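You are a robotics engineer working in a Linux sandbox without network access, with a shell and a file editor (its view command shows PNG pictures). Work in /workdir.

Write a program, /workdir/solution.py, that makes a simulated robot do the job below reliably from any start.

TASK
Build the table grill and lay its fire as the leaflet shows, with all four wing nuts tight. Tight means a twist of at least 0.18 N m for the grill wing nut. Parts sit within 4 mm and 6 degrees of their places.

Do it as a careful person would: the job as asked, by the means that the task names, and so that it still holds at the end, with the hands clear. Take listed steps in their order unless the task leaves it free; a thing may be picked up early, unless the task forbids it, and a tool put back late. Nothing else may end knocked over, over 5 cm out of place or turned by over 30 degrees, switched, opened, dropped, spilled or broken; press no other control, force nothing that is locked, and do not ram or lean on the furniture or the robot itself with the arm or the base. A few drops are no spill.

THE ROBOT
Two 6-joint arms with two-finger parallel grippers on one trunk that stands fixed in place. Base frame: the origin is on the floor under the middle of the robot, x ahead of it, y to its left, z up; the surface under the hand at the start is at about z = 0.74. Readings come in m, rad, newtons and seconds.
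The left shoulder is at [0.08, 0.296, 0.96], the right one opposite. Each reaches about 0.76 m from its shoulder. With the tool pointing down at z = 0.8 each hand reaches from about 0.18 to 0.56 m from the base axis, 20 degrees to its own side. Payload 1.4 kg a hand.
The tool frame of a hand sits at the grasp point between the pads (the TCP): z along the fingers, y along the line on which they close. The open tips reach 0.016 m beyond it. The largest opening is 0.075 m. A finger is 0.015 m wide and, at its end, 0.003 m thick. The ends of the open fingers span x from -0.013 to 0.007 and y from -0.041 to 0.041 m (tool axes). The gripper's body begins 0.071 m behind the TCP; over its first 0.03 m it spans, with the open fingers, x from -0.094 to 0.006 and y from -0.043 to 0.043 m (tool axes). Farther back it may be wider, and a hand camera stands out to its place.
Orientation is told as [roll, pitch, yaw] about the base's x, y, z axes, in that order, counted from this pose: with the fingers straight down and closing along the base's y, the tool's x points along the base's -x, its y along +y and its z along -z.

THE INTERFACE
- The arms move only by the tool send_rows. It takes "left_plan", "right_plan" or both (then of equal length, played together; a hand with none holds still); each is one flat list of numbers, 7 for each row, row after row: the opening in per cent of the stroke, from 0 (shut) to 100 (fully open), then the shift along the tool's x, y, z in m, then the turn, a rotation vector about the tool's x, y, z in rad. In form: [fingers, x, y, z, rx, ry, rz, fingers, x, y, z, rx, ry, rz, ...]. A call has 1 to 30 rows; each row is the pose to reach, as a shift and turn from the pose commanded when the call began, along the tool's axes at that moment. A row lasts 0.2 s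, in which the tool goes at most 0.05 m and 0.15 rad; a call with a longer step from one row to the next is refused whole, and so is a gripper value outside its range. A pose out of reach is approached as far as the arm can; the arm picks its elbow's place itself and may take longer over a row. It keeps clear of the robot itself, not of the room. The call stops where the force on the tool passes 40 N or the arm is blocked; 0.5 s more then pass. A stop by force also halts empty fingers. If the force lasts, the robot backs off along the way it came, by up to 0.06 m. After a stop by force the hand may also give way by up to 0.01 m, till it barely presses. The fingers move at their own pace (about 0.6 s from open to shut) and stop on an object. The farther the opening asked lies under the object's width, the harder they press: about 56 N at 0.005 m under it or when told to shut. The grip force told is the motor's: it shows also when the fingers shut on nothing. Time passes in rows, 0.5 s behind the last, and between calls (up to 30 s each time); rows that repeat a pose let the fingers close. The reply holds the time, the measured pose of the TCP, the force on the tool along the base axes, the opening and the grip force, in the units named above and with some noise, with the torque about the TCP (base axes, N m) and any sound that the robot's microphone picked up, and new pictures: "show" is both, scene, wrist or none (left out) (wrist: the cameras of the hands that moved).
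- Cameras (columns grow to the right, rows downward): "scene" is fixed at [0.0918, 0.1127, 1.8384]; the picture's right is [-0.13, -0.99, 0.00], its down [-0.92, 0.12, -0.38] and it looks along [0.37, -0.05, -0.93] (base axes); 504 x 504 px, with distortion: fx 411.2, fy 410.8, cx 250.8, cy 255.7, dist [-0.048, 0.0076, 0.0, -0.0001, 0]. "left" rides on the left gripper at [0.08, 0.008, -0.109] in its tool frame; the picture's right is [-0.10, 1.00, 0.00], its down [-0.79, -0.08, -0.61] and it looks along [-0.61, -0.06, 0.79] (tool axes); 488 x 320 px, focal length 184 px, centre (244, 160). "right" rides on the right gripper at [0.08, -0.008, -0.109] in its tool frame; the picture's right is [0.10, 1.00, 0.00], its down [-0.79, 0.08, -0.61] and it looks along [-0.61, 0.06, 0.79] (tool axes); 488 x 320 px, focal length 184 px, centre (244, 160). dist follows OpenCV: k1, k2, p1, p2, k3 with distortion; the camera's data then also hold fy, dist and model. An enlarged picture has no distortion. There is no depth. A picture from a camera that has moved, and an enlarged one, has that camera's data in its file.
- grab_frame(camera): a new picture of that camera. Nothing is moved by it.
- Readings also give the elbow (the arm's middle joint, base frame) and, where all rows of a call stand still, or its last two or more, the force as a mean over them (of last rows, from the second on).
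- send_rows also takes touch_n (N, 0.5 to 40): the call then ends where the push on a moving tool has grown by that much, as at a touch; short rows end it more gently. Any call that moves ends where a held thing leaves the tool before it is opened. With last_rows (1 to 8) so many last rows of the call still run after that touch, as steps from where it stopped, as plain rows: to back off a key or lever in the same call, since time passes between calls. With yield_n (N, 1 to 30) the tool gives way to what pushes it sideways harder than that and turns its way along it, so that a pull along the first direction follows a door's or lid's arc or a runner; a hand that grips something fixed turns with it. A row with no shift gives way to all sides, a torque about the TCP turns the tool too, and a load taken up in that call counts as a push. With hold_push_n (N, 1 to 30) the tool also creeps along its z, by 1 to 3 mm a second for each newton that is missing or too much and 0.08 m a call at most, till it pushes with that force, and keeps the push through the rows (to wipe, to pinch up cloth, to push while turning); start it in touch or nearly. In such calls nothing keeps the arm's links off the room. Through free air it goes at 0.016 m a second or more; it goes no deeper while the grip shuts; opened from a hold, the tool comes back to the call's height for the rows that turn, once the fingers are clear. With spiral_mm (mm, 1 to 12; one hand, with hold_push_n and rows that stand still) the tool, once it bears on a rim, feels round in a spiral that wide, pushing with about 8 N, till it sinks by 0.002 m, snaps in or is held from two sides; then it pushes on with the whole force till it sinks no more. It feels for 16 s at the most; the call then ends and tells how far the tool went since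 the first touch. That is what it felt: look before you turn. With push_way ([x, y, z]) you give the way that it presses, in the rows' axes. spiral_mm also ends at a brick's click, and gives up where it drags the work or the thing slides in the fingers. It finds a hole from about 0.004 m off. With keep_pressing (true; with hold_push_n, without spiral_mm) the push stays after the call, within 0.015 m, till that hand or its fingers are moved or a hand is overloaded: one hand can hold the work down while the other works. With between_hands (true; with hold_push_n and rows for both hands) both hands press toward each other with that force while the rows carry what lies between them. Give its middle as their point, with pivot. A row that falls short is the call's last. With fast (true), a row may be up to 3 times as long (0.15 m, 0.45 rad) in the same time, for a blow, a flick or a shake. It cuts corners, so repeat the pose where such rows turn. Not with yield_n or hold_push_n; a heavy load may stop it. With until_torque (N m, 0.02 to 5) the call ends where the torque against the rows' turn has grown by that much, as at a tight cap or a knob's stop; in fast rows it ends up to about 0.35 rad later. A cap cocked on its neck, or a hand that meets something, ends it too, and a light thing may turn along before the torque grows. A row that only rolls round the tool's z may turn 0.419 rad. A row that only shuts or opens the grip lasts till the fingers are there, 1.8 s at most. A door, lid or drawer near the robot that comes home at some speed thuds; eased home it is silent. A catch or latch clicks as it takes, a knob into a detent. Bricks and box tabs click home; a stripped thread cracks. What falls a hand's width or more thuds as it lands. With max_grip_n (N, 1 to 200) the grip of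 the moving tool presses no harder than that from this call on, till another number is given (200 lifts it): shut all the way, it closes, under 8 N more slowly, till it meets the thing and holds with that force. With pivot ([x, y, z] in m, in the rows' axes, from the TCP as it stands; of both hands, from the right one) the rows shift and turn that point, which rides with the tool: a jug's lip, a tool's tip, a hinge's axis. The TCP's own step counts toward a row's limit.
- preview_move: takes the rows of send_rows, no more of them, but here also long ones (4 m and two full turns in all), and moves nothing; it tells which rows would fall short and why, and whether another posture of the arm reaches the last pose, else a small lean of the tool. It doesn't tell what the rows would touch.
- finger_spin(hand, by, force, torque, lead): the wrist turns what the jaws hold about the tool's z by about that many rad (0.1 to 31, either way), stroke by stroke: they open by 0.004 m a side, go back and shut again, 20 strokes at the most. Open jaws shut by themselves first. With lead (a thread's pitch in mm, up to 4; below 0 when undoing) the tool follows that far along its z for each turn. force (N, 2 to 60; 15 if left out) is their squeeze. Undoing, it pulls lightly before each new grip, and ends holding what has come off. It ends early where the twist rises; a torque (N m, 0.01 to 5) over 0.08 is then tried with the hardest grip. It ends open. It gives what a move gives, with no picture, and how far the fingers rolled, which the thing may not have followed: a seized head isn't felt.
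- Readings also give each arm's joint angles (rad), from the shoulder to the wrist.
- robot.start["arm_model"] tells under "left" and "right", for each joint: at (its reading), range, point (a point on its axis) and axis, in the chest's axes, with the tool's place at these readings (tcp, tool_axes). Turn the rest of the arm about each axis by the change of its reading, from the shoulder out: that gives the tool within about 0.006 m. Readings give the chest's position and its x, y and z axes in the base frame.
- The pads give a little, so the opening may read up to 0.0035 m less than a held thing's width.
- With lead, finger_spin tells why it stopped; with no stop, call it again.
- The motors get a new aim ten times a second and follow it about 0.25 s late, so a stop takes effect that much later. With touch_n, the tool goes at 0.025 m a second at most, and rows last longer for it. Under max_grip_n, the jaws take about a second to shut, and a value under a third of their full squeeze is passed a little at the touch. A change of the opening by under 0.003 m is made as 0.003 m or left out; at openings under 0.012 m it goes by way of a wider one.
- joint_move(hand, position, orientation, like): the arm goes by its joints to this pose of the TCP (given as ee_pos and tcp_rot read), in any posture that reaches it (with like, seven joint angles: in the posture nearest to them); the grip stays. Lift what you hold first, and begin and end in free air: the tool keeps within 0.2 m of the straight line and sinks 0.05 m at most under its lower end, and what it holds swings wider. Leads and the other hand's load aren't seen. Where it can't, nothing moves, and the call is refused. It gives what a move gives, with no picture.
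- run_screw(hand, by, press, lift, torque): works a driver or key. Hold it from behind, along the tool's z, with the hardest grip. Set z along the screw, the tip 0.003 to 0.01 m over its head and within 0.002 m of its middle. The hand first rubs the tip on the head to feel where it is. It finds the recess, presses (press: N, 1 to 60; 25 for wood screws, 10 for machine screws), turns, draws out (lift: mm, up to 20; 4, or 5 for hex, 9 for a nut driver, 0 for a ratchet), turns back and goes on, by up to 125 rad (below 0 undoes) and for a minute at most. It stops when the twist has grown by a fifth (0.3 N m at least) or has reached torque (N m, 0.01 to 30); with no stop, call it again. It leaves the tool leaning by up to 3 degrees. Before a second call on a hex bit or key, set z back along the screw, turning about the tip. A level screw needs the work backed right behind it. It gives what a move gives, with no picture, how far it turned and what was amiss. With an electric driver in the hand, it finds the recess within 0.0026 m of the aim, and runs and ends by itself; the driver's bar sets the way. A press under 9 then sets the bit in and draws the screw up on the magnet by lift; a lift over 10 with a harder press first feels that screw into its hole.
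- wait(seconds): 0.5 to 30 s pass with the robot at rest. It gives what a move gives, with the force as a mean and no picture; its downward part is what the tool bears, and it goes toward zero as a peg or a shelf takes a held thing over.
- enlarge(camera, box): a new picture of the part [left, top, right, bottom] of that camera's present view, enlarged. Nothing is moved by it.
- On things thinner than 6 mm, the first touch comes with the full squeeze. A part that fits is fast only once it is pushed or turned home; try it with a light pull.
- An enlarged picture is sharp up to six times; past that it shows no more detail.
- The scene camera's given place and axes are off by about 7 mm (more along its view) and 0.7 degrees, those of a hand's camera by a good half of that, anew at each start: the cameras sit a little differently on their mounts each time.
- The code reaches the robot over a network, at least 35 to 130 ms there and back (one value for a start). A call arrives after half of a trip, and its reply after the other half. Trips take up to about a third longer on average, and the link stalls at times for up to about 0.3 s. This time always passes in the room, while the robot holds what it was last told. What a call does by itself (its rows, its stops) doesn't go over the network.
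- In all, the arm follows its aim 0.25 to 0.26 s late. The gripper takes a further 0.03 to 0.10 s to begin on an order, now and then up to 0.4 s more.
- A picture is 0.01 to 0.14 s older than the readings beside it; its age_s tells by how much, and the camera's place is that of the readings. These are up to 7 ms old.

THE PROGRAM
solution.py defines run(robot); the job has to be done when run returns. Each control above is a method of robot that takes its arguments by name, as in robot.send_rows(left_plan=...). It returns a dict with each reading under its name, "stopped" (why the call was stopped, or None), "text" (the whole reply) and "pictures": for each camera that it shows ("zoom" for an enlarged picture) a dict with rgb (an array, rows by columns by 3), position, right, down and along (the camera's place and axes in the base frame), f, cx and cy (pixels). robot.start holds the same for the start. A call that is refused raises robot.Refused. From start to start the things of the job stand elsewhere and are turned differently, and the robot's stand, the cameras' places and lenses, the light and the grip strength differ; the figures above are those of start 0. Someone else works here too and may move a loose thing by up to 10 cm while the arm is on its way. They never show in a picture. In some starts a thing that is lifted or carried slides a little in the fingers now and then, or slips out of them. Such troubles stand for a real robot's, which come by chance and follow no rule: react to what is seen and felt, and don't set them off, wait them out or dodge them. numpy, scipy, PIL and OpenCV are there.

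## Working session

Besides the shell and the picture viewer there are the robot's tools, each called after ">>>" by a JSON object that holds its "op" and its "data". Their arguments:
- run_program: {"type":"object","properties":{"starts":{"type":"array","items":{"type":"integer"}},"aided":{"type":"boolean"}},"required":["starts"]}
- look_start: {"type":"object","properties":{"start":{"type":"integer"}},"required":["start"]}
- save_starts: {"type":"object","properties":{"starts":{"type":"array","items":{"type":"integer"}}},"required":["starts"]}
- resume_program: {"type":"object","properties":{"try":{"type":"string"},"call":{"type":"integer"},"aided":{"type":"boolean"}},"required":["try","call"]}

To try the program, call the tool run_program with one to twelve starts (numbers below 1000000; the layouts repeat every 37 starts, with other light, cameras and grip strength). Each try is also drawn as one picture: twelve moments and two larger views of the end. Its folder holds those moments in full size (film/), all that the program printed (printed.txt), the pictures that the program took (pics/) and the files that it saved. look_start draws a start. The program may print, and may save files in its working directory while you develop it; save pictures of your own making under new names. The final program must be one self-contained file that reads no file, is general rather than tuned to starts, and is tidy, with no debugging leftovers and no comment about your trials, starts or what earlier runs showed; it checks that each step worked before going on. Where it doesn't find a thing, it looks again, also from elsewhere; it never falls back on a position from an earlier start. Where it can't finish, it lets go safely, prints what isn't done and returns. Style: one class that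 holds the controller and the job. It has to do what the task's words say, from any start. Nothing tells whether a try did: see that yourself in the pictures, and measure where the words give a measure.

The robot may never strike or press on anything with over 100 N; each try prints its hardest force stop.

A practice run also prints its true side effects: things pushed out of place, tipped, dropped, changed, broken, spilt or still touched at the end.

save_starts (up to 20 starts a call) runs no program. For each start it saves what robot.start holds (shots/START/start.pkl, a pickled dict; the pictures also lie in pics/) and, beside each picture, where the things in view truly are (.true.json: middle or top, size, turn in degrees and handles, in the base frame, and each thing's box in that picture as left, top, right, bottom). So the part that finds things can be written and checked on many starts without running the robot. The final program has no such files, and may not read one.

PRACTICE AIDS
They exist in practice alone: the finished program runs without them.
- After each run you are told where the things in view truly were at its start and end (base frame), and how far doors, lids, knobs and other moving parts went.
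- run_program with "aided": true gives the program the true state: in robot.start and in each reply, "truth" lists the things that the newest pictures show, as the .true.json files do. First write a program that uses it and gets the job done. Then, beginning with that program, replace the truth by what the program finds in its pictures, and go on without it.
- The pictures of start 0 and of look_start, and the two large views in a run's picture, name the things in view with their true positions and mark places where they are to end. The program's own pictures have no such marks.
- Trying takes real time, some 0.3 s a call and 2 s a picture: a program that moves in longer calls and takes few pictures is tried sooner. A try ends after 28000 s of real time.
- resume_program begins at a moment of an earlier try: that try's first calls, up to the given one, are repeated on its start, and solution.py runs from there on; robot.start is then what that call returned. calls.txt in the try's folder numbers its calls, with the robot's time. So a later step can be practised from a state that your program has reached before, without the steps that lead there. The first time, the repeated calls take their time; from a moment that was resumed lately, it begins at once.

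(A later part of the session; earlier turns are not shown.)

```bash
cd /workdir; cat dev2.py viz.py parfit.py t8.py t7.py t6.py t2.py closeups.py solution.py mont.py; ls runs; ls shots/0 shots/0/pics; ls v
```

```text
from kin import *
import pickle,time
np.set_printoptions(precision=4,suppress=True,linewidth=170)
def tool(p,yaw=0,tilt=0,az=0):
    # tilt: fingers lean toward azimuth az
    return pose(p,cv2.Rodrigues(np.array([np.sin(az),-np.cos(az),0.])*tilt)[0]@cv2.Rodrigues(np.array([0,0,float(yaw)]))[0]@R0)
class Dev:
    def __init__(s,robot,limit=900):
        import signal
        def boom(*a): raise TimeoutError('watchdog')
        signal.signal(signal.SIGALRM,boom); signal.alarm(limit)
        s.r=robot; s.st=robot.start; s.log=[('start',{},s.strip(robot.start))]
        s.A={h:arm_of(robot.start,h) for h in('left','right')}
        s.g={h:100 for h in s.A}; s.aim={h:s.q(h) for h in s.A}
    def strip(s,d):
        d=dict(d); d['pictures']={k:{a:b for a,b in v.items() if a!='rgb'} for k,v in d.get('pictures',{}).items()}; return d
    def call(s,name,**k):
        t=time.time(); r=getattr(s.r,name)(**k)
        if 'left_ee_pos' in r: s.st=r
        x=s.strip(r); x['wall']=time.time()-t; s.log.append((name,k,x)); return r
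    def q(s,h): return np.array(s.st[h+'_joint angles'])[JO]
    def solve(s,h,T,m=0.05):
        a=s.A[h]; b=a.point[0]; w=apply(T,[-0.044,0,-0.24])-b
        q=ik(a,T,np.array([np.arctan2(w[1],w[0])*a.axis[0,2],.6,1.2,1.,1.57,0]))
        q[5]=wrap(q[5])
        ok=norm(unstep(inv(fk(a,q))@T))<1e-4 and (q>a.range[:,0]+m).all() and (q<a.range[:,1]-m).all() and q[2]>0.38
        return q if ok else None
    def jgo(s,h,q,g=None,hold=0,speed=0.045,**k):
        if g is not None: s.g[h]=g
        a=s.A[h]; q0=s.aim[h]
        for n in range(1,200):
            Ts=[fk(a,q0+(q-q0)*i/n) for i in range(n+1)]
            d=[unstep(inv(x)@y) for x,y in zip(Ts,Ts[1:])]
            if max(norm(x[:3]) for x in d)<speed and max(norm(x[3:]) for x in d)<0.13: break
        Ts+=[Ts[-1]]*hold
        for i in range(0,len(Ts)-1,18):
            rows=[[s.g[h],*unstep(inv(Ts[i])@T)] for T in Ts[i+1:i+19]]
            r=s.call('send_rows',**{h+'_plan':[float(v) for v in np.ravel(rows)]},**k)
            if r['stopped'] or 'out of reach' in r['text']: print('STOP',r['stopped'],[l for l in r['text'].split('\n') if 'reach' in l])
        s.aim[h]=q; s.log[-1][2]['aim']=q
        return r
    def jmove(s,h,q):
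        T=fk(s.A[h],q)
        r=s.call('joint_move',hand=h,position=T[:3,3].tolist(),orientation=Rotation.from_matrix(T[:3,:3]@R0).as_euler('xyz').tolist())
        s.aim[h]=q; s.log[-1][2]['aim']=q; return r
    def zoom(s,cam,box): return s.call('enlarge',camera=cam,box=[int(round(v)) for v in box])['pictures']['zoom']
    def grab(s,cam): return s.call('grab_frame',camera=cam)['pictures'][cam]
    def save(s): pickle.dump(s.log,open('log.pkl','wb'))
CAM={'left':pose((.08,.008,-.108),(-.4955,-.547,1.601)),'right':pose((.08,-.008,-.110),(-.5336,-.4825,1.415))}
def box_at(px,half):
    hw,hh=half,half*320/488
    u=np.clip(px[0],hw,488-hw); v=np.clip(px[1],hh,320-hh)
    return [u-hw,v-hh,u+hw,v+hh]
def pix(T,h,P):
    p=apply(inv(T@CAM[h]),P); return np.array([244,160])+183.6*p[...,:2]/p[...,2:]
from geo import *
import json,glob,pickle
np.set_printoptions(precision=4,suppress=True,linewidth=170)
def load(f):
    c=json.load(open(f[:-4]+'.json')); c['rgb']=cv2.imread(f)[...,::-1].copy(); v=view_of(c); v.raw=c['rgb']; v.name=f; return v
def draw(v,sets,sc=2,gamma=0.7,crop=False,size=None):
    raw=getattr(v,'raw',v.rgb)
    im=(255*(np.clip(raw,0,255)/255.)**gamma).astype(np.uint8)[...,::-1]
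    pxs=[project(v,P) for P,_ in sets]; o=np.zeros(2)
    if crop and sum(map(len,pxs)):
        a=np.vstack(pxs); lo=np.maximum(a.min(0)-15,0).astype(int); hi=(a.max(0)+15).astype(int); im=im[lo[1]:hi[1],lo[0]:hi[0]]; o=lo
    if size: sc=min(size[0]/im.shape[1],size[1]/im.shape[0])
    im=cv2.resize(im,None,fx=sc,fy=sc,interpolation=cv2.INTER_CUBIC)
    for px,(P,w) in zip(pxs,sets):
        for k,p in enumerate(px):
            col=w if isinstance(w,tuple) else ((0,255,0) if w[k]>0.3 else (255,0,255))
            cv2.circle(im,tuple((((p-o+0.5)*sc-0.5)*16).round().astype(int).tolist()),10,col,-1,cv2.LINE_AA,4)
    return im
def sheet(ims,cols,out,labels=None):
    h=max(i.shape[0] for i in ims); w=max(i.shape[1] for i in ims)
    M=np.zeros(((len(ims)+cols-1)//cols*h,cols*w,3),np.uint8)
    for k,i in enumerate(ims):
        r,c=divmod(k,cols); M[r*h:r*h+i.shape[0],c*w:c*w+i.shape[1]]=i
        if labels: cv2.putText(M,labels[k],(c*w+3,r*h+13),0,0.45,(0,255,255),1)
    cv2.imwrite(out,M)
from viz import *; from parts import *
from scipy.spatial import cKDTree
GRIP=shape([block((-94,6),43,(-110,-71))]+mirrored([np.array([[-13,37.5,16],[-5,37.5,16],[-9,41,16],[-40,37.5,-71],[6,37.5,-71],[-40,60,-71],[6,60,-71]],float)],1))
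def parfit(name,obs,free,p=None,iters=6,sig=1.5,widths=(2.5,2,1.5,1.2,1,1),builder=None,pix=False):
    """obs: Bag(v,T,spread,screens). Refines params and poses."""
    p=dict(p or P0[name]); B=builder or build
    for it in range(iters):
        w=widths[min(it,len(widths)-1)]
        b=B(name,p); D=[]
        for k in free:
            c=B(name,{**p,k:p[k]+0.01})
            j=cKDTree(np.c_[c.points,abs(c.tangent)*.001]).query(np.c_[b.points,abs(b.tangent)*.001])[1]
            d=(c.points[j]-b.points)/0.01; d[norm(d)>0.02]=0; D.append(d)
        D=np.array(D); n=len(free)+2; H=np.eye(n)/sig**2; g=np.zeros(n); keep=[]; sc=[]
        if not pix: H[-1,-1]=H[-2,-2]=1e12
        for o in obs:
            i=visible_edges(o.v,b,o.T,o.screens,2.5)
            if len(i)<10: keep.append(None); continue
            st,J=edge_profiles(o.v,b.points[i],b.tangent[i],o.T,7)
            off,mer=peaks_of(st); fit=mer*np.exp(-.5*(off/w)**2); k=fit.argmax(1); r=np.arange(len(i)); W=fit[r,k]*.15; e=off[r,k]; sc.append(fit[r,k].mean()); o.score=sc[-1]; o.fit=fit[r,k]; o.pts=b.points[i]
            seen=apply(o.T,b.points[i]); ac=(J[:,:3]@o.T[:3,:3].T)[:,:2]*seen[:,2:]/o.v.f
            Jp=np.c_[(D[:,i]*J[None,:,:3]).sum(2).T,ac]; Jx=J@o.spread
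            A=Jx.T@(Jx*W[:,None])+np.eye(Jx.shape[1]); Bm=Jx.T@(Jp*W[:,None]); a=Jx.T@(W*e)
            H+=Jp.T@(Jp*W[:,None])-Bm.T@np.linalg.solve(A,Bm); g+=Jp.T@(W*e)-Bm.T@np.linalg.solve(A,a); keep.append((A,Bm,a))
        x=np.linalg.solve(H,g)
        for k,d in zip(free,x): p[k]=round(float(p[k]+d),3)
        for o,kp in zip(obs,keep):
            if kp is not None: o.T=o.T@step(o.spread@np.linalg.solve(kp[0],kp[2]-kp[1]@x))
            o.v.centre=o.v.centre+x[-2:]
    print(name,round(np.mean(sc),3),' '.join(f'{k}={p[k]:.2f}' for k in free),x[-2:] if pix else '')
    return p
from parfit import *
import sys
TR,V=pickle.load(open('cu.pkl','rb'))
B={n:build(n) for n in P0}; items=[(B[n],flat(x,y,z,np.radians(a))) for n,x,y,z,a in TR]
views=[load(v[0]) for v in V]; ims=[]
fixed=dict(leg=['H'],shield=['h'],plate=['sx','sy'],pan=['x','y'],bowl=['fx','fy','h'],grate=['x','y'],rack=['bx'],handle=['y'],nut=['w1'],stand=[],stand2=[])
for name in sys.argv[1:]:
    obs=[]
    for v,(f,T,G,poi) in zip(views,V):
        for i,(t,(b,W)) in enumerate(zip(TR,items)):
            if t[0]!=name: continue
            scr=[(GRIP,G,.006)]+[(b2,T@W2,0) for j,(b2,W2) in enumerate(items) if j!=i and TR[j][0]!='rack']
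            if len(visible_edges(v,b,T@W,scr))<60 or v.f/norm((T@W)[:3,3])<2500: continue
            sp=np.diag([.001,.001,.0007,.004,.004,.008]); 
            obs.append(Bag(v=v,T=align(v,[(b,np.eye(4))],T@W,sp,scr).T,spread=sp,screens=scr,poi=poi))
    p=parfit(name,obs,[k for k in P0[name] if k not in fixed.get(name,[])],iters=6,widths=(2.5,2,1.5,1.2,1))
    obs=sorted([o for o in obs if hasattr(o,'pts')],key=lambda o:-len(o.pts)*o.v.f)
    ims+=[draw(o.v,[(apply(o.T,o.pts),o.fit)],crop=True,size=(600,400)) for o in obs[:3]]
sheet(ims,3,'v/a.png')
from parfit import *; from kin import *
import sys
exec(open('t6.py').read().split("sig=np.array")[0])
st,out=pickle.load(open('cal0.pkl','rb')); kinds='off mount base grav'.split(); sig=np.array([.002]*3+[.008]*3); Wt={}
for h in('left','right'):
    a=arm_of(st,h); O=[o for o in out if o.h==h]; X=np.vstack([feats(a,o,kinds)[0]/sig[:,None] for o in O]); Y=[]
    for o in O: E=o.C@inv(o.told)@o.tool; Y+=list(np.r_[E[:3,3]-o.tool[:3,3],rotvec(E@inv(o.tool))]/sig)
    Wt[h]=np.linalg.solve(X.T@X+np.eye(X.shape[1]),X.T@Y)
D='runs/007_start0/'; L=pickle.load(open(D+'log.pkl','rb')); fs=sorted(glob.glob(D+'pics/*zoom.png')); gs=sorted(f for f in glob.glob(D+'pics/*t.png') if '/000' not in f)
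TR=[('plate',.464,.054,.74,90),('pan',.373,.306,.74,-151),('bowl',.59,.388,.74,98),('grate',.587,-.216,.74,-79),('rack',.423,-.176,.74,-103),('shield',.584,-.005,.744,-90),*[('leg',.585,y,.744,-90) for y in(.231,.187,.143,.099)],('nut',.397,.415,.74,177),('nut',.385,.46,.74,98),('handle',.304,-.079,.74,16),('handle',.262,.161,.74,0),('log',.278,-.306,.74,-96),('log',.357,-.362,.74,96),('log',.436,-.35,.74,157),('lighter',.292,-.183,.74,0),('lighter',.3,-.243,.74,0),('stand',.585,.165,.74,0),('stand2',.585,-.005,.74,0)]
B={n:build(n) for n in P0}; items=[(B[n],flat(x,y,z,np.radians(a))) for n,x,y,z,a in TR]
k=0; V=[]
for i,(n,a,r) in enumerate(L):
    if n!='enlarge': continue
    h=a['camera']; v=load(fs[k]); g=load(gs[k]); k+=1; rd=L[i-2][2]; tool=read(rd,h); o=Bag(q=np.array(rd[h+'_joint angles'])[JO])
    e=feats(arm_of(st,h),o,kinds)[0]@Wt[h]; E=pose(tool[:3,3]+e[:3],step(e)[:3,:3]@tool[:3,:3]); C=E@inv(tool)@v.told
    scr=[(GRIP,inv(v.told)@tool,.006)]; sp=carry(E)@np.diag([.003]*3+[.012]*3)
    f=align(g,items,inv(C),sp,scr,gap=3); f=align(g,items,f.T,sp,scr,gap=3,search=False)
    f2=align(v,items,f.T,sp*.3,scr,gap=5)
    V.append((v.name,f2.T,inv(v.told)@tool,r['poi'])); print(r['poi'],round(f.score,2),round(f2.score,2),end='; ')
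pickle.dump((TR,V),open('cu.pkl','wb'))
from viz import *; from kin import *
def frames(a,q):
    T=np.eye(4); F=[T]
    for p,w,d in zip(a.point,a.axis,q-a.at):
        R=cv2.Rodrigues(w*d)[0]; T=T@pose(p-R@p,R); F.append(T)
    return F
def feats(a,o,kinds):
    T,J=fk(a,o.q,True); X=[];S=[];N=[]
    F=frames(a,o.q)
    def rigid(R,p): # step in axes R about point p -> twist at tcp
        return carry(pose(p-T[:3,3],R))
    if 'off' in kinds: X.append(J); S+=[.03]*6
    if 'mount' in kinds: X.append(rigid(T[:3,:3],T[:3,3])); S+=[.005]*3+[.04]*3
    if 'base' in kinds: X.append(rigid(np.eye(3),a.point[0])); S+=[.003]*3+[.01]*3
    if 'grav' in kinds:
        P=[apply(F[j],a.point[j]) for j in range(6)]
        ms=[(1.2,(P[1]+P[2])/2,1),(1.0,(P[2]+P[3])/2,2),(.4,P[4],3),(.35,P[5],4),(.7,apply(T,[-.03,0,-.09]),5)]
        tau=np.array([sum(m*9.8*np.cross(c-P[j],[0,0,-1])@J[3:,j] for m,c,k in ms if k>=j) for j in range(6)])
        o.tau=tau
        X.append(J*tau); S+=[.005,.005,.005,.02,.02,.02]
    if 'sgn' in kinds: X.append(J*np.tanh(o.tau/.05)); S+=[.005]*6
    if 'lin' in kinds: X.append(J*(o.q-[.5,.7,1,1.1,1.57,0])); S+=[.01]*6
    if 'harm' in kinds: X.append(J*np.sin(o.q)); X.append(J*np.cos(o.q)); S+=[.02]*12
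    if 'harm2' in kinds: X.append(J*np.sin(2*o.q)); X.append(J*np.cos(2*o.q)); S+=[.01]*12
    if 'dir' in kinds: X.append(J*np.tanh(o.dq/.005)); S+=[.005]*6
    if 'links' in kinds:
        for j in range(1,6): X.append(rigid(F[j][:3,:3],apply(F[j],a.point[j]))); S+=[.002]*3+[.01]*3
    return np.hstack(X)*S,np.array(S)
sig=np.array([.0005]*3+[.002]*3)
for kinds in ['off mount base','off mount base grav','off mount base dir','off mount base grav dir','off mount base grav sgn dir','off mount base grav dir lin','off mount base grav dir harm','off mount base grav dir harm harm2','off mount base grav dir links']:
  res=[]
  for s in (0,2,4,5):
    st,out=pickle.load(open(f'cal{s}.pkl','rb'))
    for h in('right','left'):
        a=arm_of(st,h); O=[o for o in out if o.h==h]
        X=np.array([feats(a,o,kinds.split())[0] for o in O])/sig[:,None]; S=feats(a,O[0],kinds.split())[1]
        Y=[]
        for o in O:
            E=o.C@inv(o.told)@o.tool; Y.append(np.r_[E[:3,3]-o.tool[:3,3],rotvec(E@inv(o.tool))])
        Y=np.array(Y)/sig; r=[]
        for i in range(len(O)+1):
            m=np.arange(len(O))!=i; x=X[m].reshape(-1,X.shape[2]); w=np.linalg.solve(x.T@x+np.eye(x.shape[1]),x.T@Y[m].ravel())
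            if i<len(O): r.append((Y[i]-X[i]@w)*sig*1000)
        res.append(np.sqrt(np.mean(np.square(r),0)))
        if kinds=='off mount base grav dir': print(s,h[0],res[-1].round(1),(w*S*1000).round(0).astype(int).tolist())
  print(kinds,np.mean(res,0).round(2))
from viz import *; from parts import *; from kin import *
b=build('plate')
body=shape([block((-94,6),43,(-110,-71))]+mirrored([np.array([[-13,37.5,16],[-5,37.5,16],[-9,41,16],[-40,37.5,-71],[6,37.5,-71],[-40,60,-71],[6,60,-71]],float)],1))
for s in (0,2,4,5):
  D=f'runs/006_start{s}/'
  L=pickle.load(open(D+'log.pkl','rb')); st=L[0][2]
  pl=st['truth'][0]; W=flat(*pl['centre'][:2],.74,np.radians(pl['yaw']))
  fs=sorted(f for f in glob.glob(D+'pics/*.png') if '/000' not in f and 'zoom' not in f)
  k=0; out=[]; prev=None
  for i,(n,a,r) in enumerate(L):
    if n!='grab_frame': continue
    h=a['camera']; v=load(fs[k]); k+=1; rd=L[i-1][2]; tool=read(rd,h)
    T=inv(v.told)@W
    sp=carry(inv(W)@tool)@np.diag([.006,.006,.006,.04,.04,.04])
    scr=[(body,inv(v.told)@tool,0.006)]
    f=align(v,[(b,np.eye(4))],T,sp,scr)
    f=align(v,[(b,np.eye(4))],f.T,sp*.3,scr)
    f=align(v,[(b,np.eye(4))],f.T,sp*.3,scr,gap=2,search=False)
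    C=W@inv(f.T)
    qs=[np.array(x[2][h+'_joint angles'])[JO] for x in L[:i] if h+'_joint angles' in x[2]]
    out.append(Bag(h=h,q=qs[-1],dq=qs[-1]-qs[-2],tool=tool,told=v.told,C=C,score=f.score,count=f.count,file=v.name,W=W))
  print(s,np.round([o.score for o in out],2))
  pickle.dump((st,out),open(f'cal{s}.pkl','wb'))
from dev2 import *
def plan(d):
    rng=np.random.default_rng(1)
    # name, hand, point, half size, min tcp z, camera distance
    POI=[('socket','left',(.409,.154,.755),.035,.795,.17),('pan','left',(.33,.26,.748),.05,.79,.17),('nut','left',(.397,.415,.749),.028,.785,.15),
     ('slot','left',(.545,.337,.775),.04,.815,.17),('bowl','left',(.59,.388,.76),.11,.83,.24),('leg','left',(.585,.209,.795),.07,.865,.21),('stud','left',(.585,.231,.825),.025,.865,.15),
     ('shield','right',(.584,-.005,.78),.09,.85,.25),('grate','right',(.587,-.216,.75),.09,.785,.19),('grate2','right',(.58,-.24,.75),.04,.785,.17),('rack','right',(.423,-.176,.755),.10,.81,.21),('rack2','right',(.41,-.24,.76),.045,.81,.18),
     ('log','right',(.436,-.35,.754),.04,.80,.17),('lighter','right',(.292,-.183,.755),.028,.80,.16),('handle','right',(.319,-.132,.75),.03,.80,.16)]
    out=[]
    for name,h,P,half,zmin,dist in POI:
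        P=np.array(P); C=[]
        for i in range(700):
            T=tool((0,0,0),rng.uniform(-2.6,2.6),rng.uniform(0,.75),rng.uniform(-3.14,3.14))
            ray=(T@CAM[h])[:3,:3]@np.array([rng.uniform(-.1,.1),-.12-half/dist*.7,1]); ray/=norm(ray)
            T[:3,3]=P-ray*dist*rng.uniform(1,1.25)-(T@CAM[h])[:3,3]
            G=apply(T,[[-.1,.08,-.07],[-.1,-.08,-.07],[.1,0,-.11],[0,.04,.016],[0,-.04,.016]])
            if G[:,2].min()<zmin-.012 or G[:,0].max()>.66: continue
            if ((G[:,0]>.53)&(G[:,1]>-.12)&(G[:,1]<.28)&(G[:,2]<.85)).any(): continue
            q=d.solve(h,T)
            if q is not None: C.append((ray,T,q))
            if len(C)>25: break
        if not C: print('none',name); continue
        ch=[max(C,key=lambda c:c[0][2])]
        for k in range(2): ch.append(max(C,key=lambda c:min(norm(c[0]-x[0]) for x in ch)))
        for ray,T,q in ch:
            dd=norm(P-(T@CAM[h])[:3,3]); out.append((name,h,T,q,box_at(pix(T,h,P),max(41,183.6*half/dd*1.35+8))))
    return out
if __name__=='__main__':
    class R: start=pickle.load(open('shots/0/start.pkl','rb'))
    o=plan(Dev(R)); pickle.dump(o,open('plan.pkl','wb')); print([x[0] for x in o])
import sys; sys.path.insert(0,'/workdir')
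from dev2 import *
def run(robot):
    d=Dev(robot)
    try:
        park={h:d.solve(h,tool((0.22,0.52*sg,0.98),0.8*sg)) for h,sg in(('left',1),('right',-1))}
        for h in park: d.jmove(h,park[h])
        def lift(h,q):
            T=fk(d.A[h],q); 
            for dz in(.09,.06,.03,0):
                x=d.solve(h,pose((0,0,dz))@T,0.02)
                if x is not None: return x
            return q
        last='left'
        for name,h,T,q,box in pickle.load(open('/workdir/plan.pkl','rb')):
            if h!=last: d.jgo(last,park[last]); last=h
            up=lift(h,q); d.jgo(h,up); d.jgo(h,q); d.grab(h); d.zoom(h,box); d.log[-1][2]['poi']=name; d.jgo(h,up)
    finally: d.save()
import sys, cv2, numpy as np
# usage: mont.py out cols scale files...
out, cols, sc = sys.argv[1], int(sys.argv[2]), float(sys.argv[3])
ims=[cv2.imread(f) for f in sys.argv[4:]]
names=sys.argv[4:]
ims=[cv2.resize(i,None,fx=sc,fy=sc,interpolation=cv2.INTER_CUBIC if sc>1 else cv2.INTER_AREA) for i in ims]
h=max(i.shape[0] for i in ims); w=max(i.shape[1] for i in ims)
rows=(len(ims)+cols-1)//cols
M=np.zeros((rows*h,cols*w,3),np.uint8)
for k,i in enumerate(ims):
    r,c=divmod(k,cols); M[r*h:r*h+i.shape[0],c*w:c*w+i.shape[1]]=i
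    cv2.putText(M,names[k].split('/')[-1][:-4],(c*w+3,r*h+12),0,0.4,(0,255,255),1)
cv2.imwrite(out,M)
001_start0
003_start0
004_start0
006_start0
006_start2
006_start4
006_start5
007_start0
shots/0:
pics
start.pkl

shots/0/pics:
000_left.json
000_left.png
000_left.true.json
000_right.json
000_right.png
000_right.true.json
000_scene.json
000_scene.png
000_scene.true.json
a.png
b.png
c.png
```

View /workdir/start0/pics/000_scene.png

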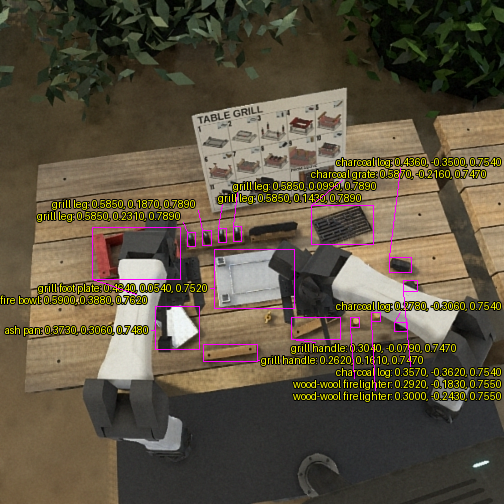

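```bash
cd /workdir; ls runs/003_start0/pics runs/007_start0/pics | head -150 | tr '\n' ' '; ls runs/007_start0; python3 mont.py v/a.png 4 0.8 $(ls runs/007_start0/pics/*zoom.png | awk 'NR%3==1' | head -16)
```

```text
runs/003_start0/pics: 000_left.json 000_left.png 000_right.json 000_right.png 000_scene.json 000_scene.png 004_scene.json 004_scene.png 005_zoom.json 005_zoom.png 006_zoom.json 006_zoom.png 007_zoom.json 007_zoom.png 008_zoom.json 008_zoom.png 009_zoom.json 009_zoom.png 010_zoom.json 010_zoom.png 011_zoom.json 011_zoom.png 012_zoom.json 012_zoom.png 013_zoom.json 013_zoom.png 014_zoom.json 014_zoom.png 019_left.json 019_left.png 020_zoom.json 020_zoom.png 024_left.json 024_left.png 025_zoom.json 025_zoom.png 030_left.json 030_left.png 031_zoom.json 031_zoom.png 035_left.json 035_left.png 036_zoom.json 036_zoom.png 044_right.json 044_right.png 045_zoom.json 045_zoom.png 049_right.json 049_right.png 050_zoom.json 050_zoom.png 055_right.json 055_right.png 056_zoom.json 056_zoom.png 060_right.json 060_right.png  runs/007_start0/pics: 000_left.json 000_left.png 000_right.json 000_right.png 000_scene.json 000_scene.png 006_left.json 006_left.png 007_zoom.json 007_zoom.png 013_left.json 013_left.png 014_zoom.json 014_zoom.png 019_left.json 019_left.png 020_zoom.json 020_zoom.png 025_left.json 025_left.png 026_zoom.json 026_zoom.png 032_left.json 032_left.png 033_zoom.json 033_zoom.png 038_left.json 038_left.png 039_zoom.json 039_zoom.png 044_left.json 044_left.png 045_zoom.json 045_zoom.png 051_left.json 051_left.png 052_zoom.json 052_zoom.png 058_left.json 058_left.png 059_zoom.json 059_zoom.png 064_left.json 064_left.png 065_zoom.json 065_zoom.png 070_left.json 070_left.png 071_zoom.json 071_zoom.png 077_left.json 077_left.png 078_zoom.json 078_zoom.png 083_left.json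 083_left.png 084_zoom.json 084_zoom.png 090_left.json 090_left.png 091_zoom.json 091_zoom.png 097_left.json 097_left.png 098_zoom.json 098_zoom.png 103_left.json 103_left.png 104_zoom.json 104_zoom.png 110_left.json 110_left.png 111_zoom.json 111_zoom.png 117_left.json 117_left.png 118_zoom.json 118_zoom.png 123_left.json 123_left.png 124_zoom.json 124_zoom.png 130_left.json 130_left.png 131_zoom.json 131_zoom.png 135_left.json 135_left.png 136_zoom.json calls.txt
film
film.png
log.pkl
pics
printed.txt
solution.py
```

View /workdir/v/a.png

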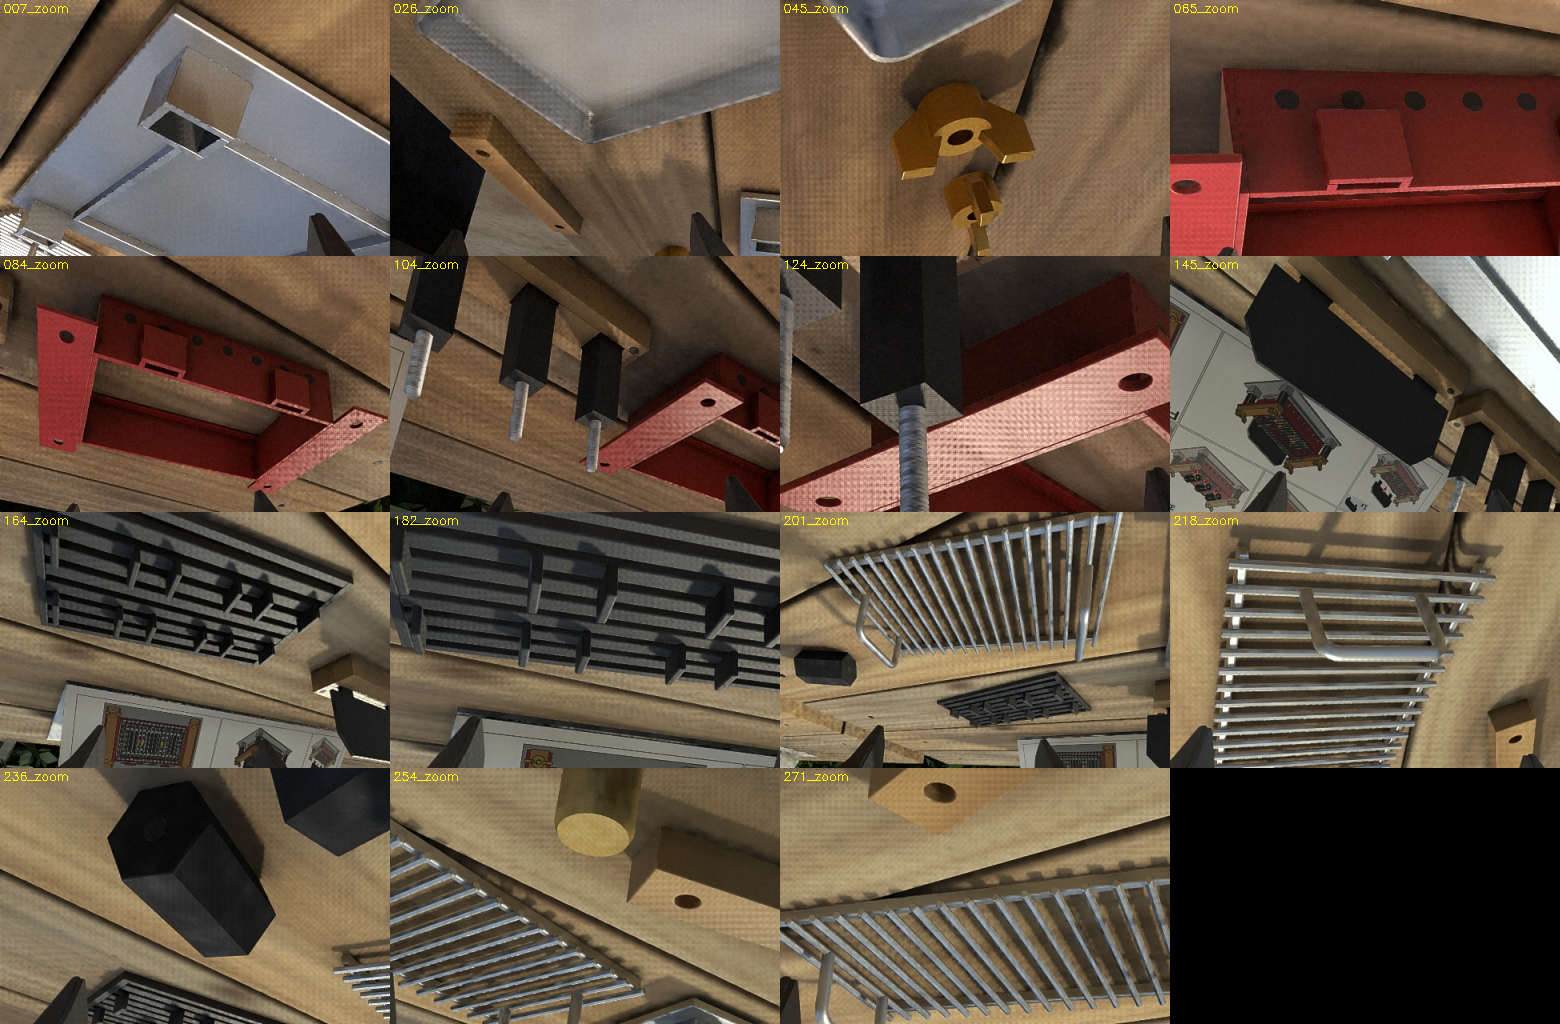

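```bash
cd /workdir; python3 mont.py v/a.png 3 1.1 runs/003_start0/pics/00[5-9]_zoom.png runs/003_start0/pics/010_zoom.png; cat shots/0/pics/000_scene.true.json | head -c 2500; ls runs/003_start0/film runs/007_start0/film
```

```text
{"time_s": 0.0, "things": [{"name": "grill foot plate", "centre": [0.464, 0.054, 0.752], "size": [0.24, 0.15, 0.024], "yaw": 90.0, "tilt": 0, "foot_top_z": [0.74, 0.764], "box": [214, 249, 294, 308]}, {"name": "ash pan", "centre": [0.373, 0.306, 0.748], "size": [0.15, 0.08, 0.016], "yaw": -151.0, "tilt": 0, "foot_top_z": [0.74, 0.756], "box": [155, 306, 199, 349]}, {"name": "grill leg", "centre": [0.585, 0.231, 0.789], "size": [0.016, 0.016, 0.09], "yaw": -90.0, "tilt": 0, "foot_top_z": [0.744, 0.834], "box": [187, 232, 195, 246]}, {"name": "grill leg", "centre": [0.585, 0.187, 0.789], "size": [0.016, 0.016, 0.09], "yaw": -90.0, "tilt": 0, "foot_top_z": [0.744, 0.834], "box": [202, 230, 211, 245]}, {"name": "grill leg", "centre": [0.585, 0.143, 0.789], "size": [0.016, 0.016, 0.09], "yaw": -90.0, "tilt": 0, "foot_top_z": [0.744, 0.834], "box": [218, 228, 226, 242]}, {"name": "grill leg", "centre": [0.585, 0.099, 0.789], "size": [0.016, 0.016, 0.09], "yaw": -90.0, "tilt": 0, "foot_top_z": [0.744, 0.834], "box": [233, 226, 241, 241]}, {"name": "fire bowl", "centre": [0.59, 0.388, 0.762], "size": [0.23, 0.136, 0.045], "yaw": 98.0, "tilt": 0, "foot_top_z": [0.74, 0.785], "box": [92, 227, 180, 279]}, {"name": "grill handle", "centre": [0.304, -0.079, 0.747], "size": [0.022, 0.14, 0.014], "yaw": 16.0, "tilt": 0, "foot_top_z": [0.74, 0.754], "box": [291, 317, 340, 339]}, {"name": "grill handle", "centre": [0.262, 0.161, 0.747], "size": [0.022, 0.14, 0.014], "yaw": 0.0, "tilt": 0, "foot_top_z": [0.74, 0.754], "box": [203, 344, 257, 361]}, {"name": "charcoal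 grate", "centre": [0.587, -0.216, 0.747], "size": [0.16, 0.091, 0.015], "yaw": -79.0, "tilt": 0, "foot_top_z": [0.74, 0.755], "box": [311, 205, 373, 244]}, {"name": "charcoal log", "centre": [0.278, -0.306, 0.754], "size": [0.032, 0.05, 0.028], "yaw": -96.0, "tilt": 0, "foot_top_z": [0.74, 0.768], "box": [394, 322, 407, 331]}, {"name": "charcoal log", "centre": [0.357, -0.362, 0.754], "size": [0.032, 0.05, 0.028], "yaw": 96.0, "tilt": 0, "foot_top_z": [0.74, 0.768], "box": [403, 280, 417, 291]}, {"name": "charcoal log", "centre": [0.436, -0.35, 0.754], "size": [0.032, 0.05, 0.028], "yaw": 157.0, "tilt": 0, "foot_top_z": [0.74, 0.768], "box": [389, 257, 411, 272]}, {"name": "wood-wool firelighter", "centre": [0.292, -0.183, 0.755], "size": [0.018, 0.018, 0.03], "yaw": 140.0, "tilt": 0, "foot_top_z": [0.74, 0.77], "box": [350, 317, 359, 327]}, {"name": "wood-wool firelighter", "centre": [0.3, -0.243, 0.755], "sizeruns/003_start0/film:
00_0s.png
01_5s.png
02_5s.png
03_5s.png
04_10s.png
05_16s.png
06_16s.png
07_21s.png
08_27s.png
09_33s.png
10_33s.png
11_35s.png

runs/007_start0/film:
00_0s.png
01_21s.png
02_41s.png
03_62s.png
04_81s.png
05_101s.png
06_129s.png
07_152s.png
08_186s.png
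09_222s.png
10_262s.png
11_307s.png
```

View /workdir/v/a.png

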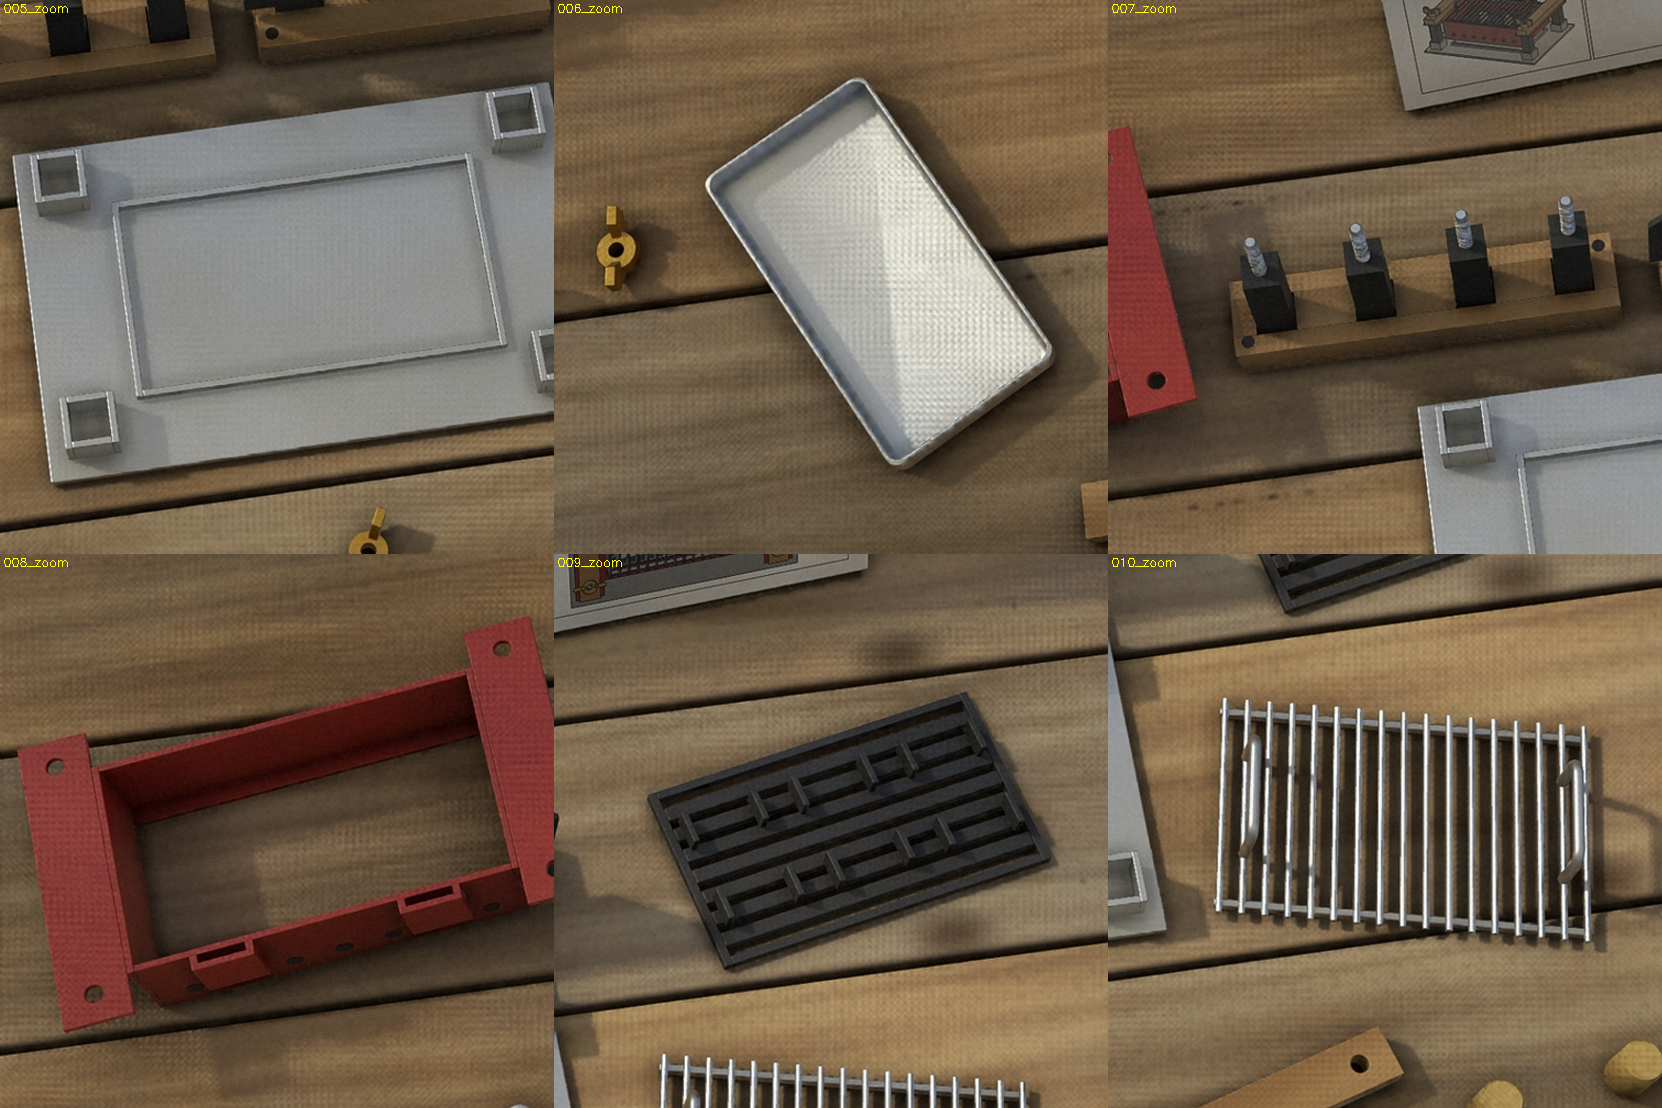

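```bash
cd /workdir; python3 mont.py v/a.png 2 1.6 runs/003_start0/pics/01[1-4]_zoom.png
```

```text
(no output)
```

View /workdir/v/a.png

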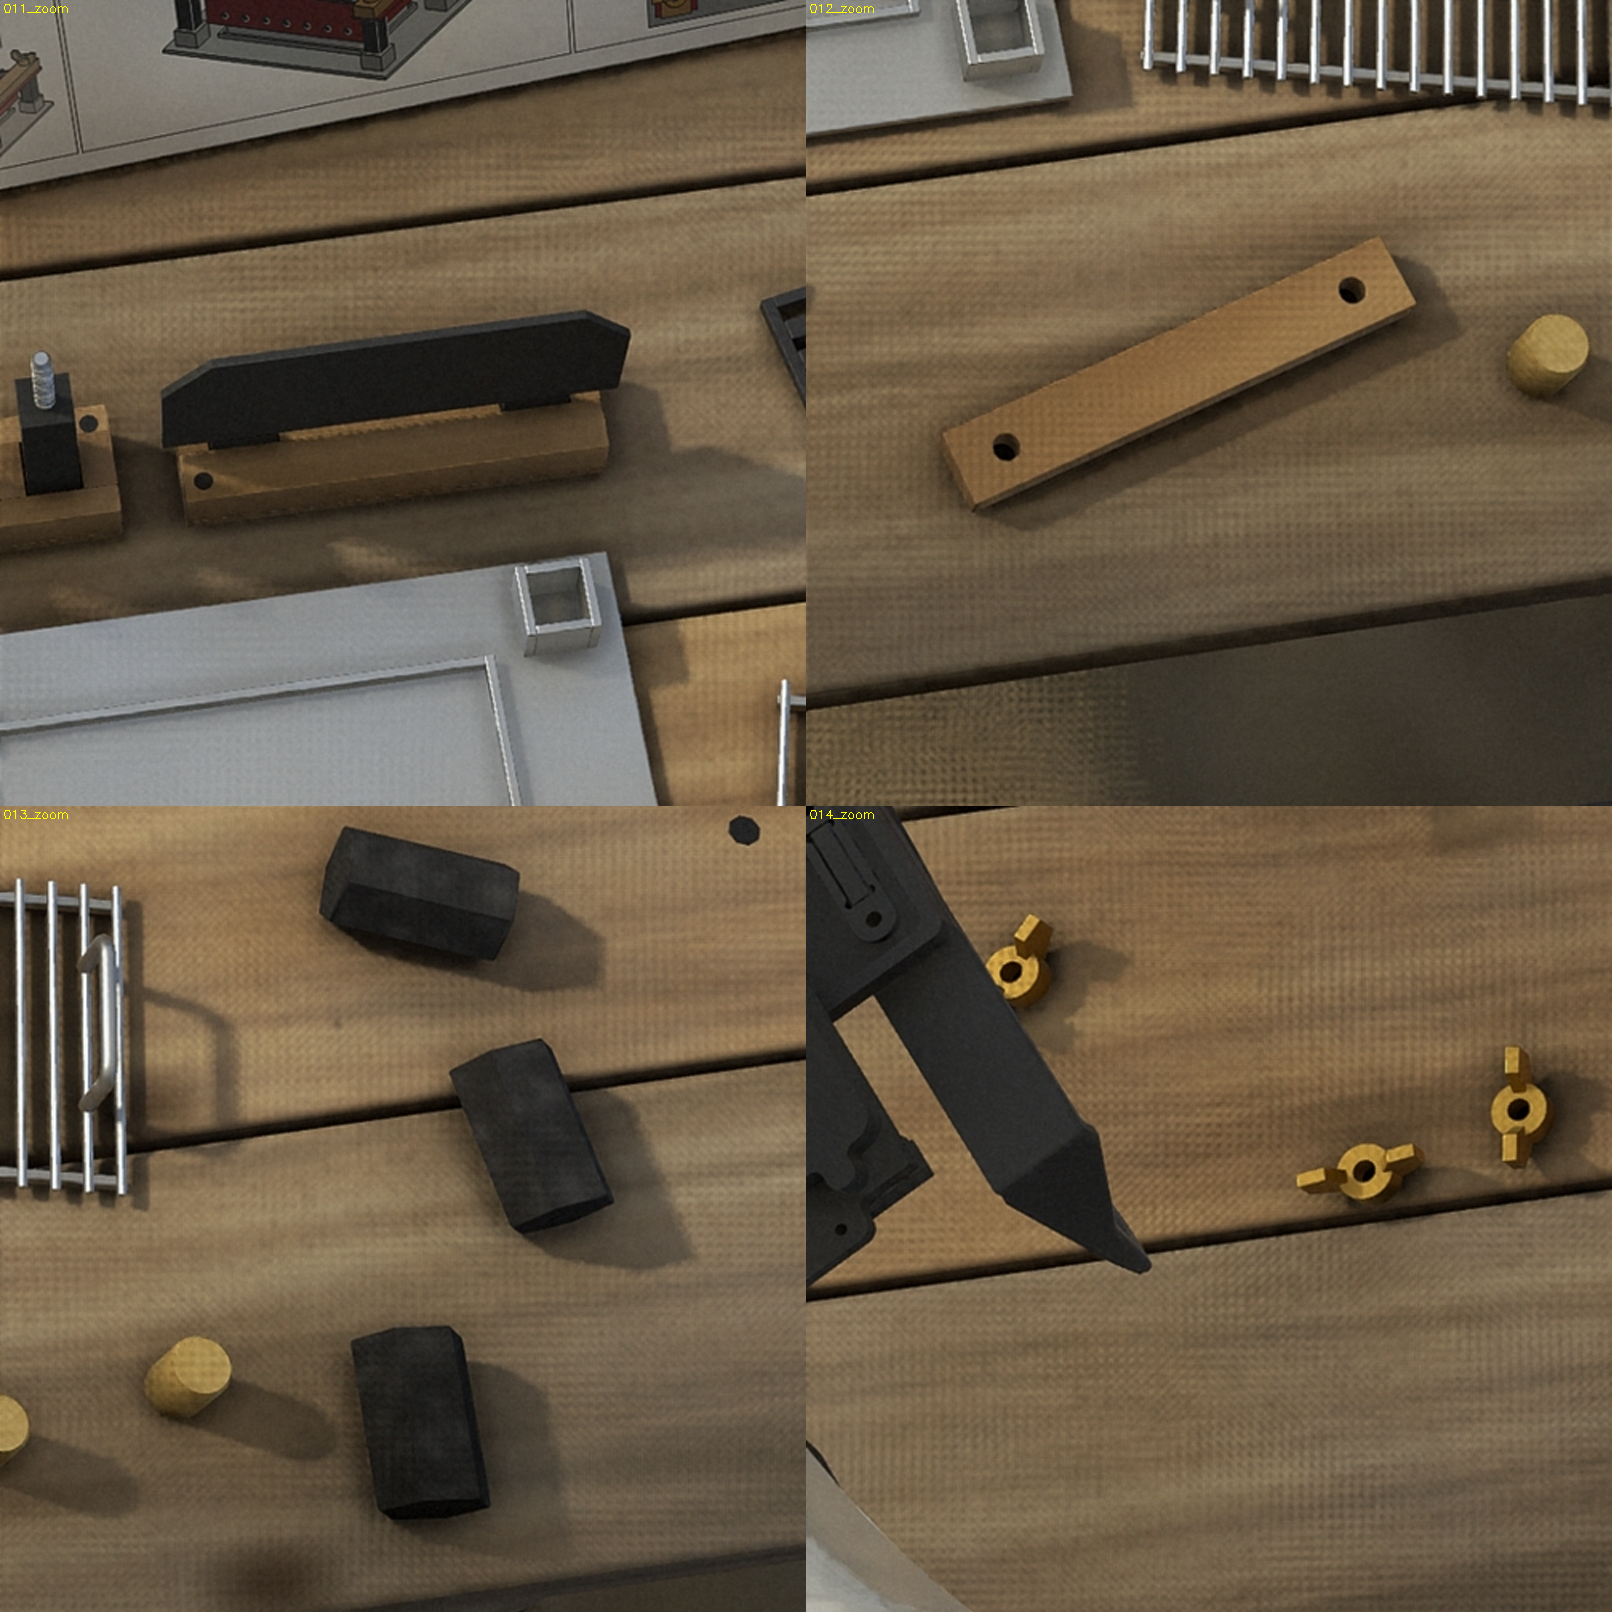

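```bash
cd /workdir; ls runs/006_start0/pics/*zoom.png | tr '\n' ' '; ls pics v runs/001_start0/pics | tr '\n' ' '; python3 mont.py v/a.png 3 1.1 $(ls runs/006_start0/pics/*zoom.png | head -9); sed -n 1,200p runs/006_start0/solution.py | head -50
```

```text
runs/006_start0/pics/121_zoom.png runs/006_start0/pics/124_zoom.png runs/006_start0/pics/126_zoom.png runs/006_start0/pics/128_zoom.png runs/006_start0/pics/130_zoom.png runs/006_start0/pics/132_zoom.png runs/006_start0/pics/247_zoom.png runs/006_start0/pics/249_zoom.png runs/006_start0/pics/251_zoom.png runs/006_start0/pics/254_zoom.png runs/006_start0/pics/256_zoom.png runs/006_start0/pics/258_zoom.png pics:  runs/001_start0/pics: 000_left.json 000_left.png 000_right.json 000_right.png 000_scene.json 000_scene.png 001_zoom.json 001_zoom.png 002_zoom.json 002_zoom.png 003_zoom.json 003_zoom.png 004_zoom.json 004_zoom.png 005_zoom.json 005_zoom.png 006_zoom.json 006_zoom.png 007_zoom.json 007_zoom.png 008_zoom.json 008_zoom.png  v: a.png b.png c.png import sys; sys.path.insert(0,'/workdir')
from dev2 import *
def run(robot):
    d=Dev(robot); t0=time.time(); print('t0',t0)
    tr=robot.start['truth']; pl=[t for t in tr if 'plate' in t['name']][0]; P=np.array(pl['centre'])
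    lx=[t for t in tr if 'leg' in t['name']][0]['centre'][0]
    rng=np.random.default_rng(0)
    try:
        park={h:d.solve(h,tool((0.22,0.52*sg,0.98),0.8*sg)) for h,sg in(('left',1),('right',-1))}
        for h in park: d.jmove(h,park[h])
        for h in('right','left'):
            n=0
            for attempt in range(3000):
                if n>=30: break
                T=tool(P+[rng.uniform(-.15,.13),rng.uniform(-.17,.17),rng.uniform(.125,.2)],rng.uniform(-2.6,2.6),rng.uniform(0,.55),rng.uniform(-3.14,3.14))
                q=d.solve(h,T)
                if q is None: continue
                px=pix(T,h,P)
                if not(120<px[0]<368 and 45<px[1]<135): continue
                if apply(T,[[-.1,.05,-.07],[-.1,-.05,-.07],[.1,0,-.11]])[:,0].max()>lx+.06: continue
                if min(fk(d.A[h],d.aim[h]+(q-d.aim[h])*t)[2,3] for t in np.linspace(0.2,1,9))<0.865: continue
                d.jgo(h,q); d.grab(h); n+=1
                if n%3==0:
                    for j in range(2):
                        q=q+rng.choice([-1,1],6)*0.035*(1,.7,1,1,1,1)
                        d.jgo(h,q,speed=0.01 if j else 0.04)
                    d.grab(h)
            d.jgo(h,d.solve(h,tool((0.3,0.2*np.sign(d.A[h].point[0,1]),0.98))))
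            for g in (100,60,30,12,0,100):
                d.jgo(h,d.aim[h],g=g,hold=2); d.zoom(h,[164,105,324,210])
            d.jgo(h,park[h])
    finally: d.save(); print('t1',time.time())
```

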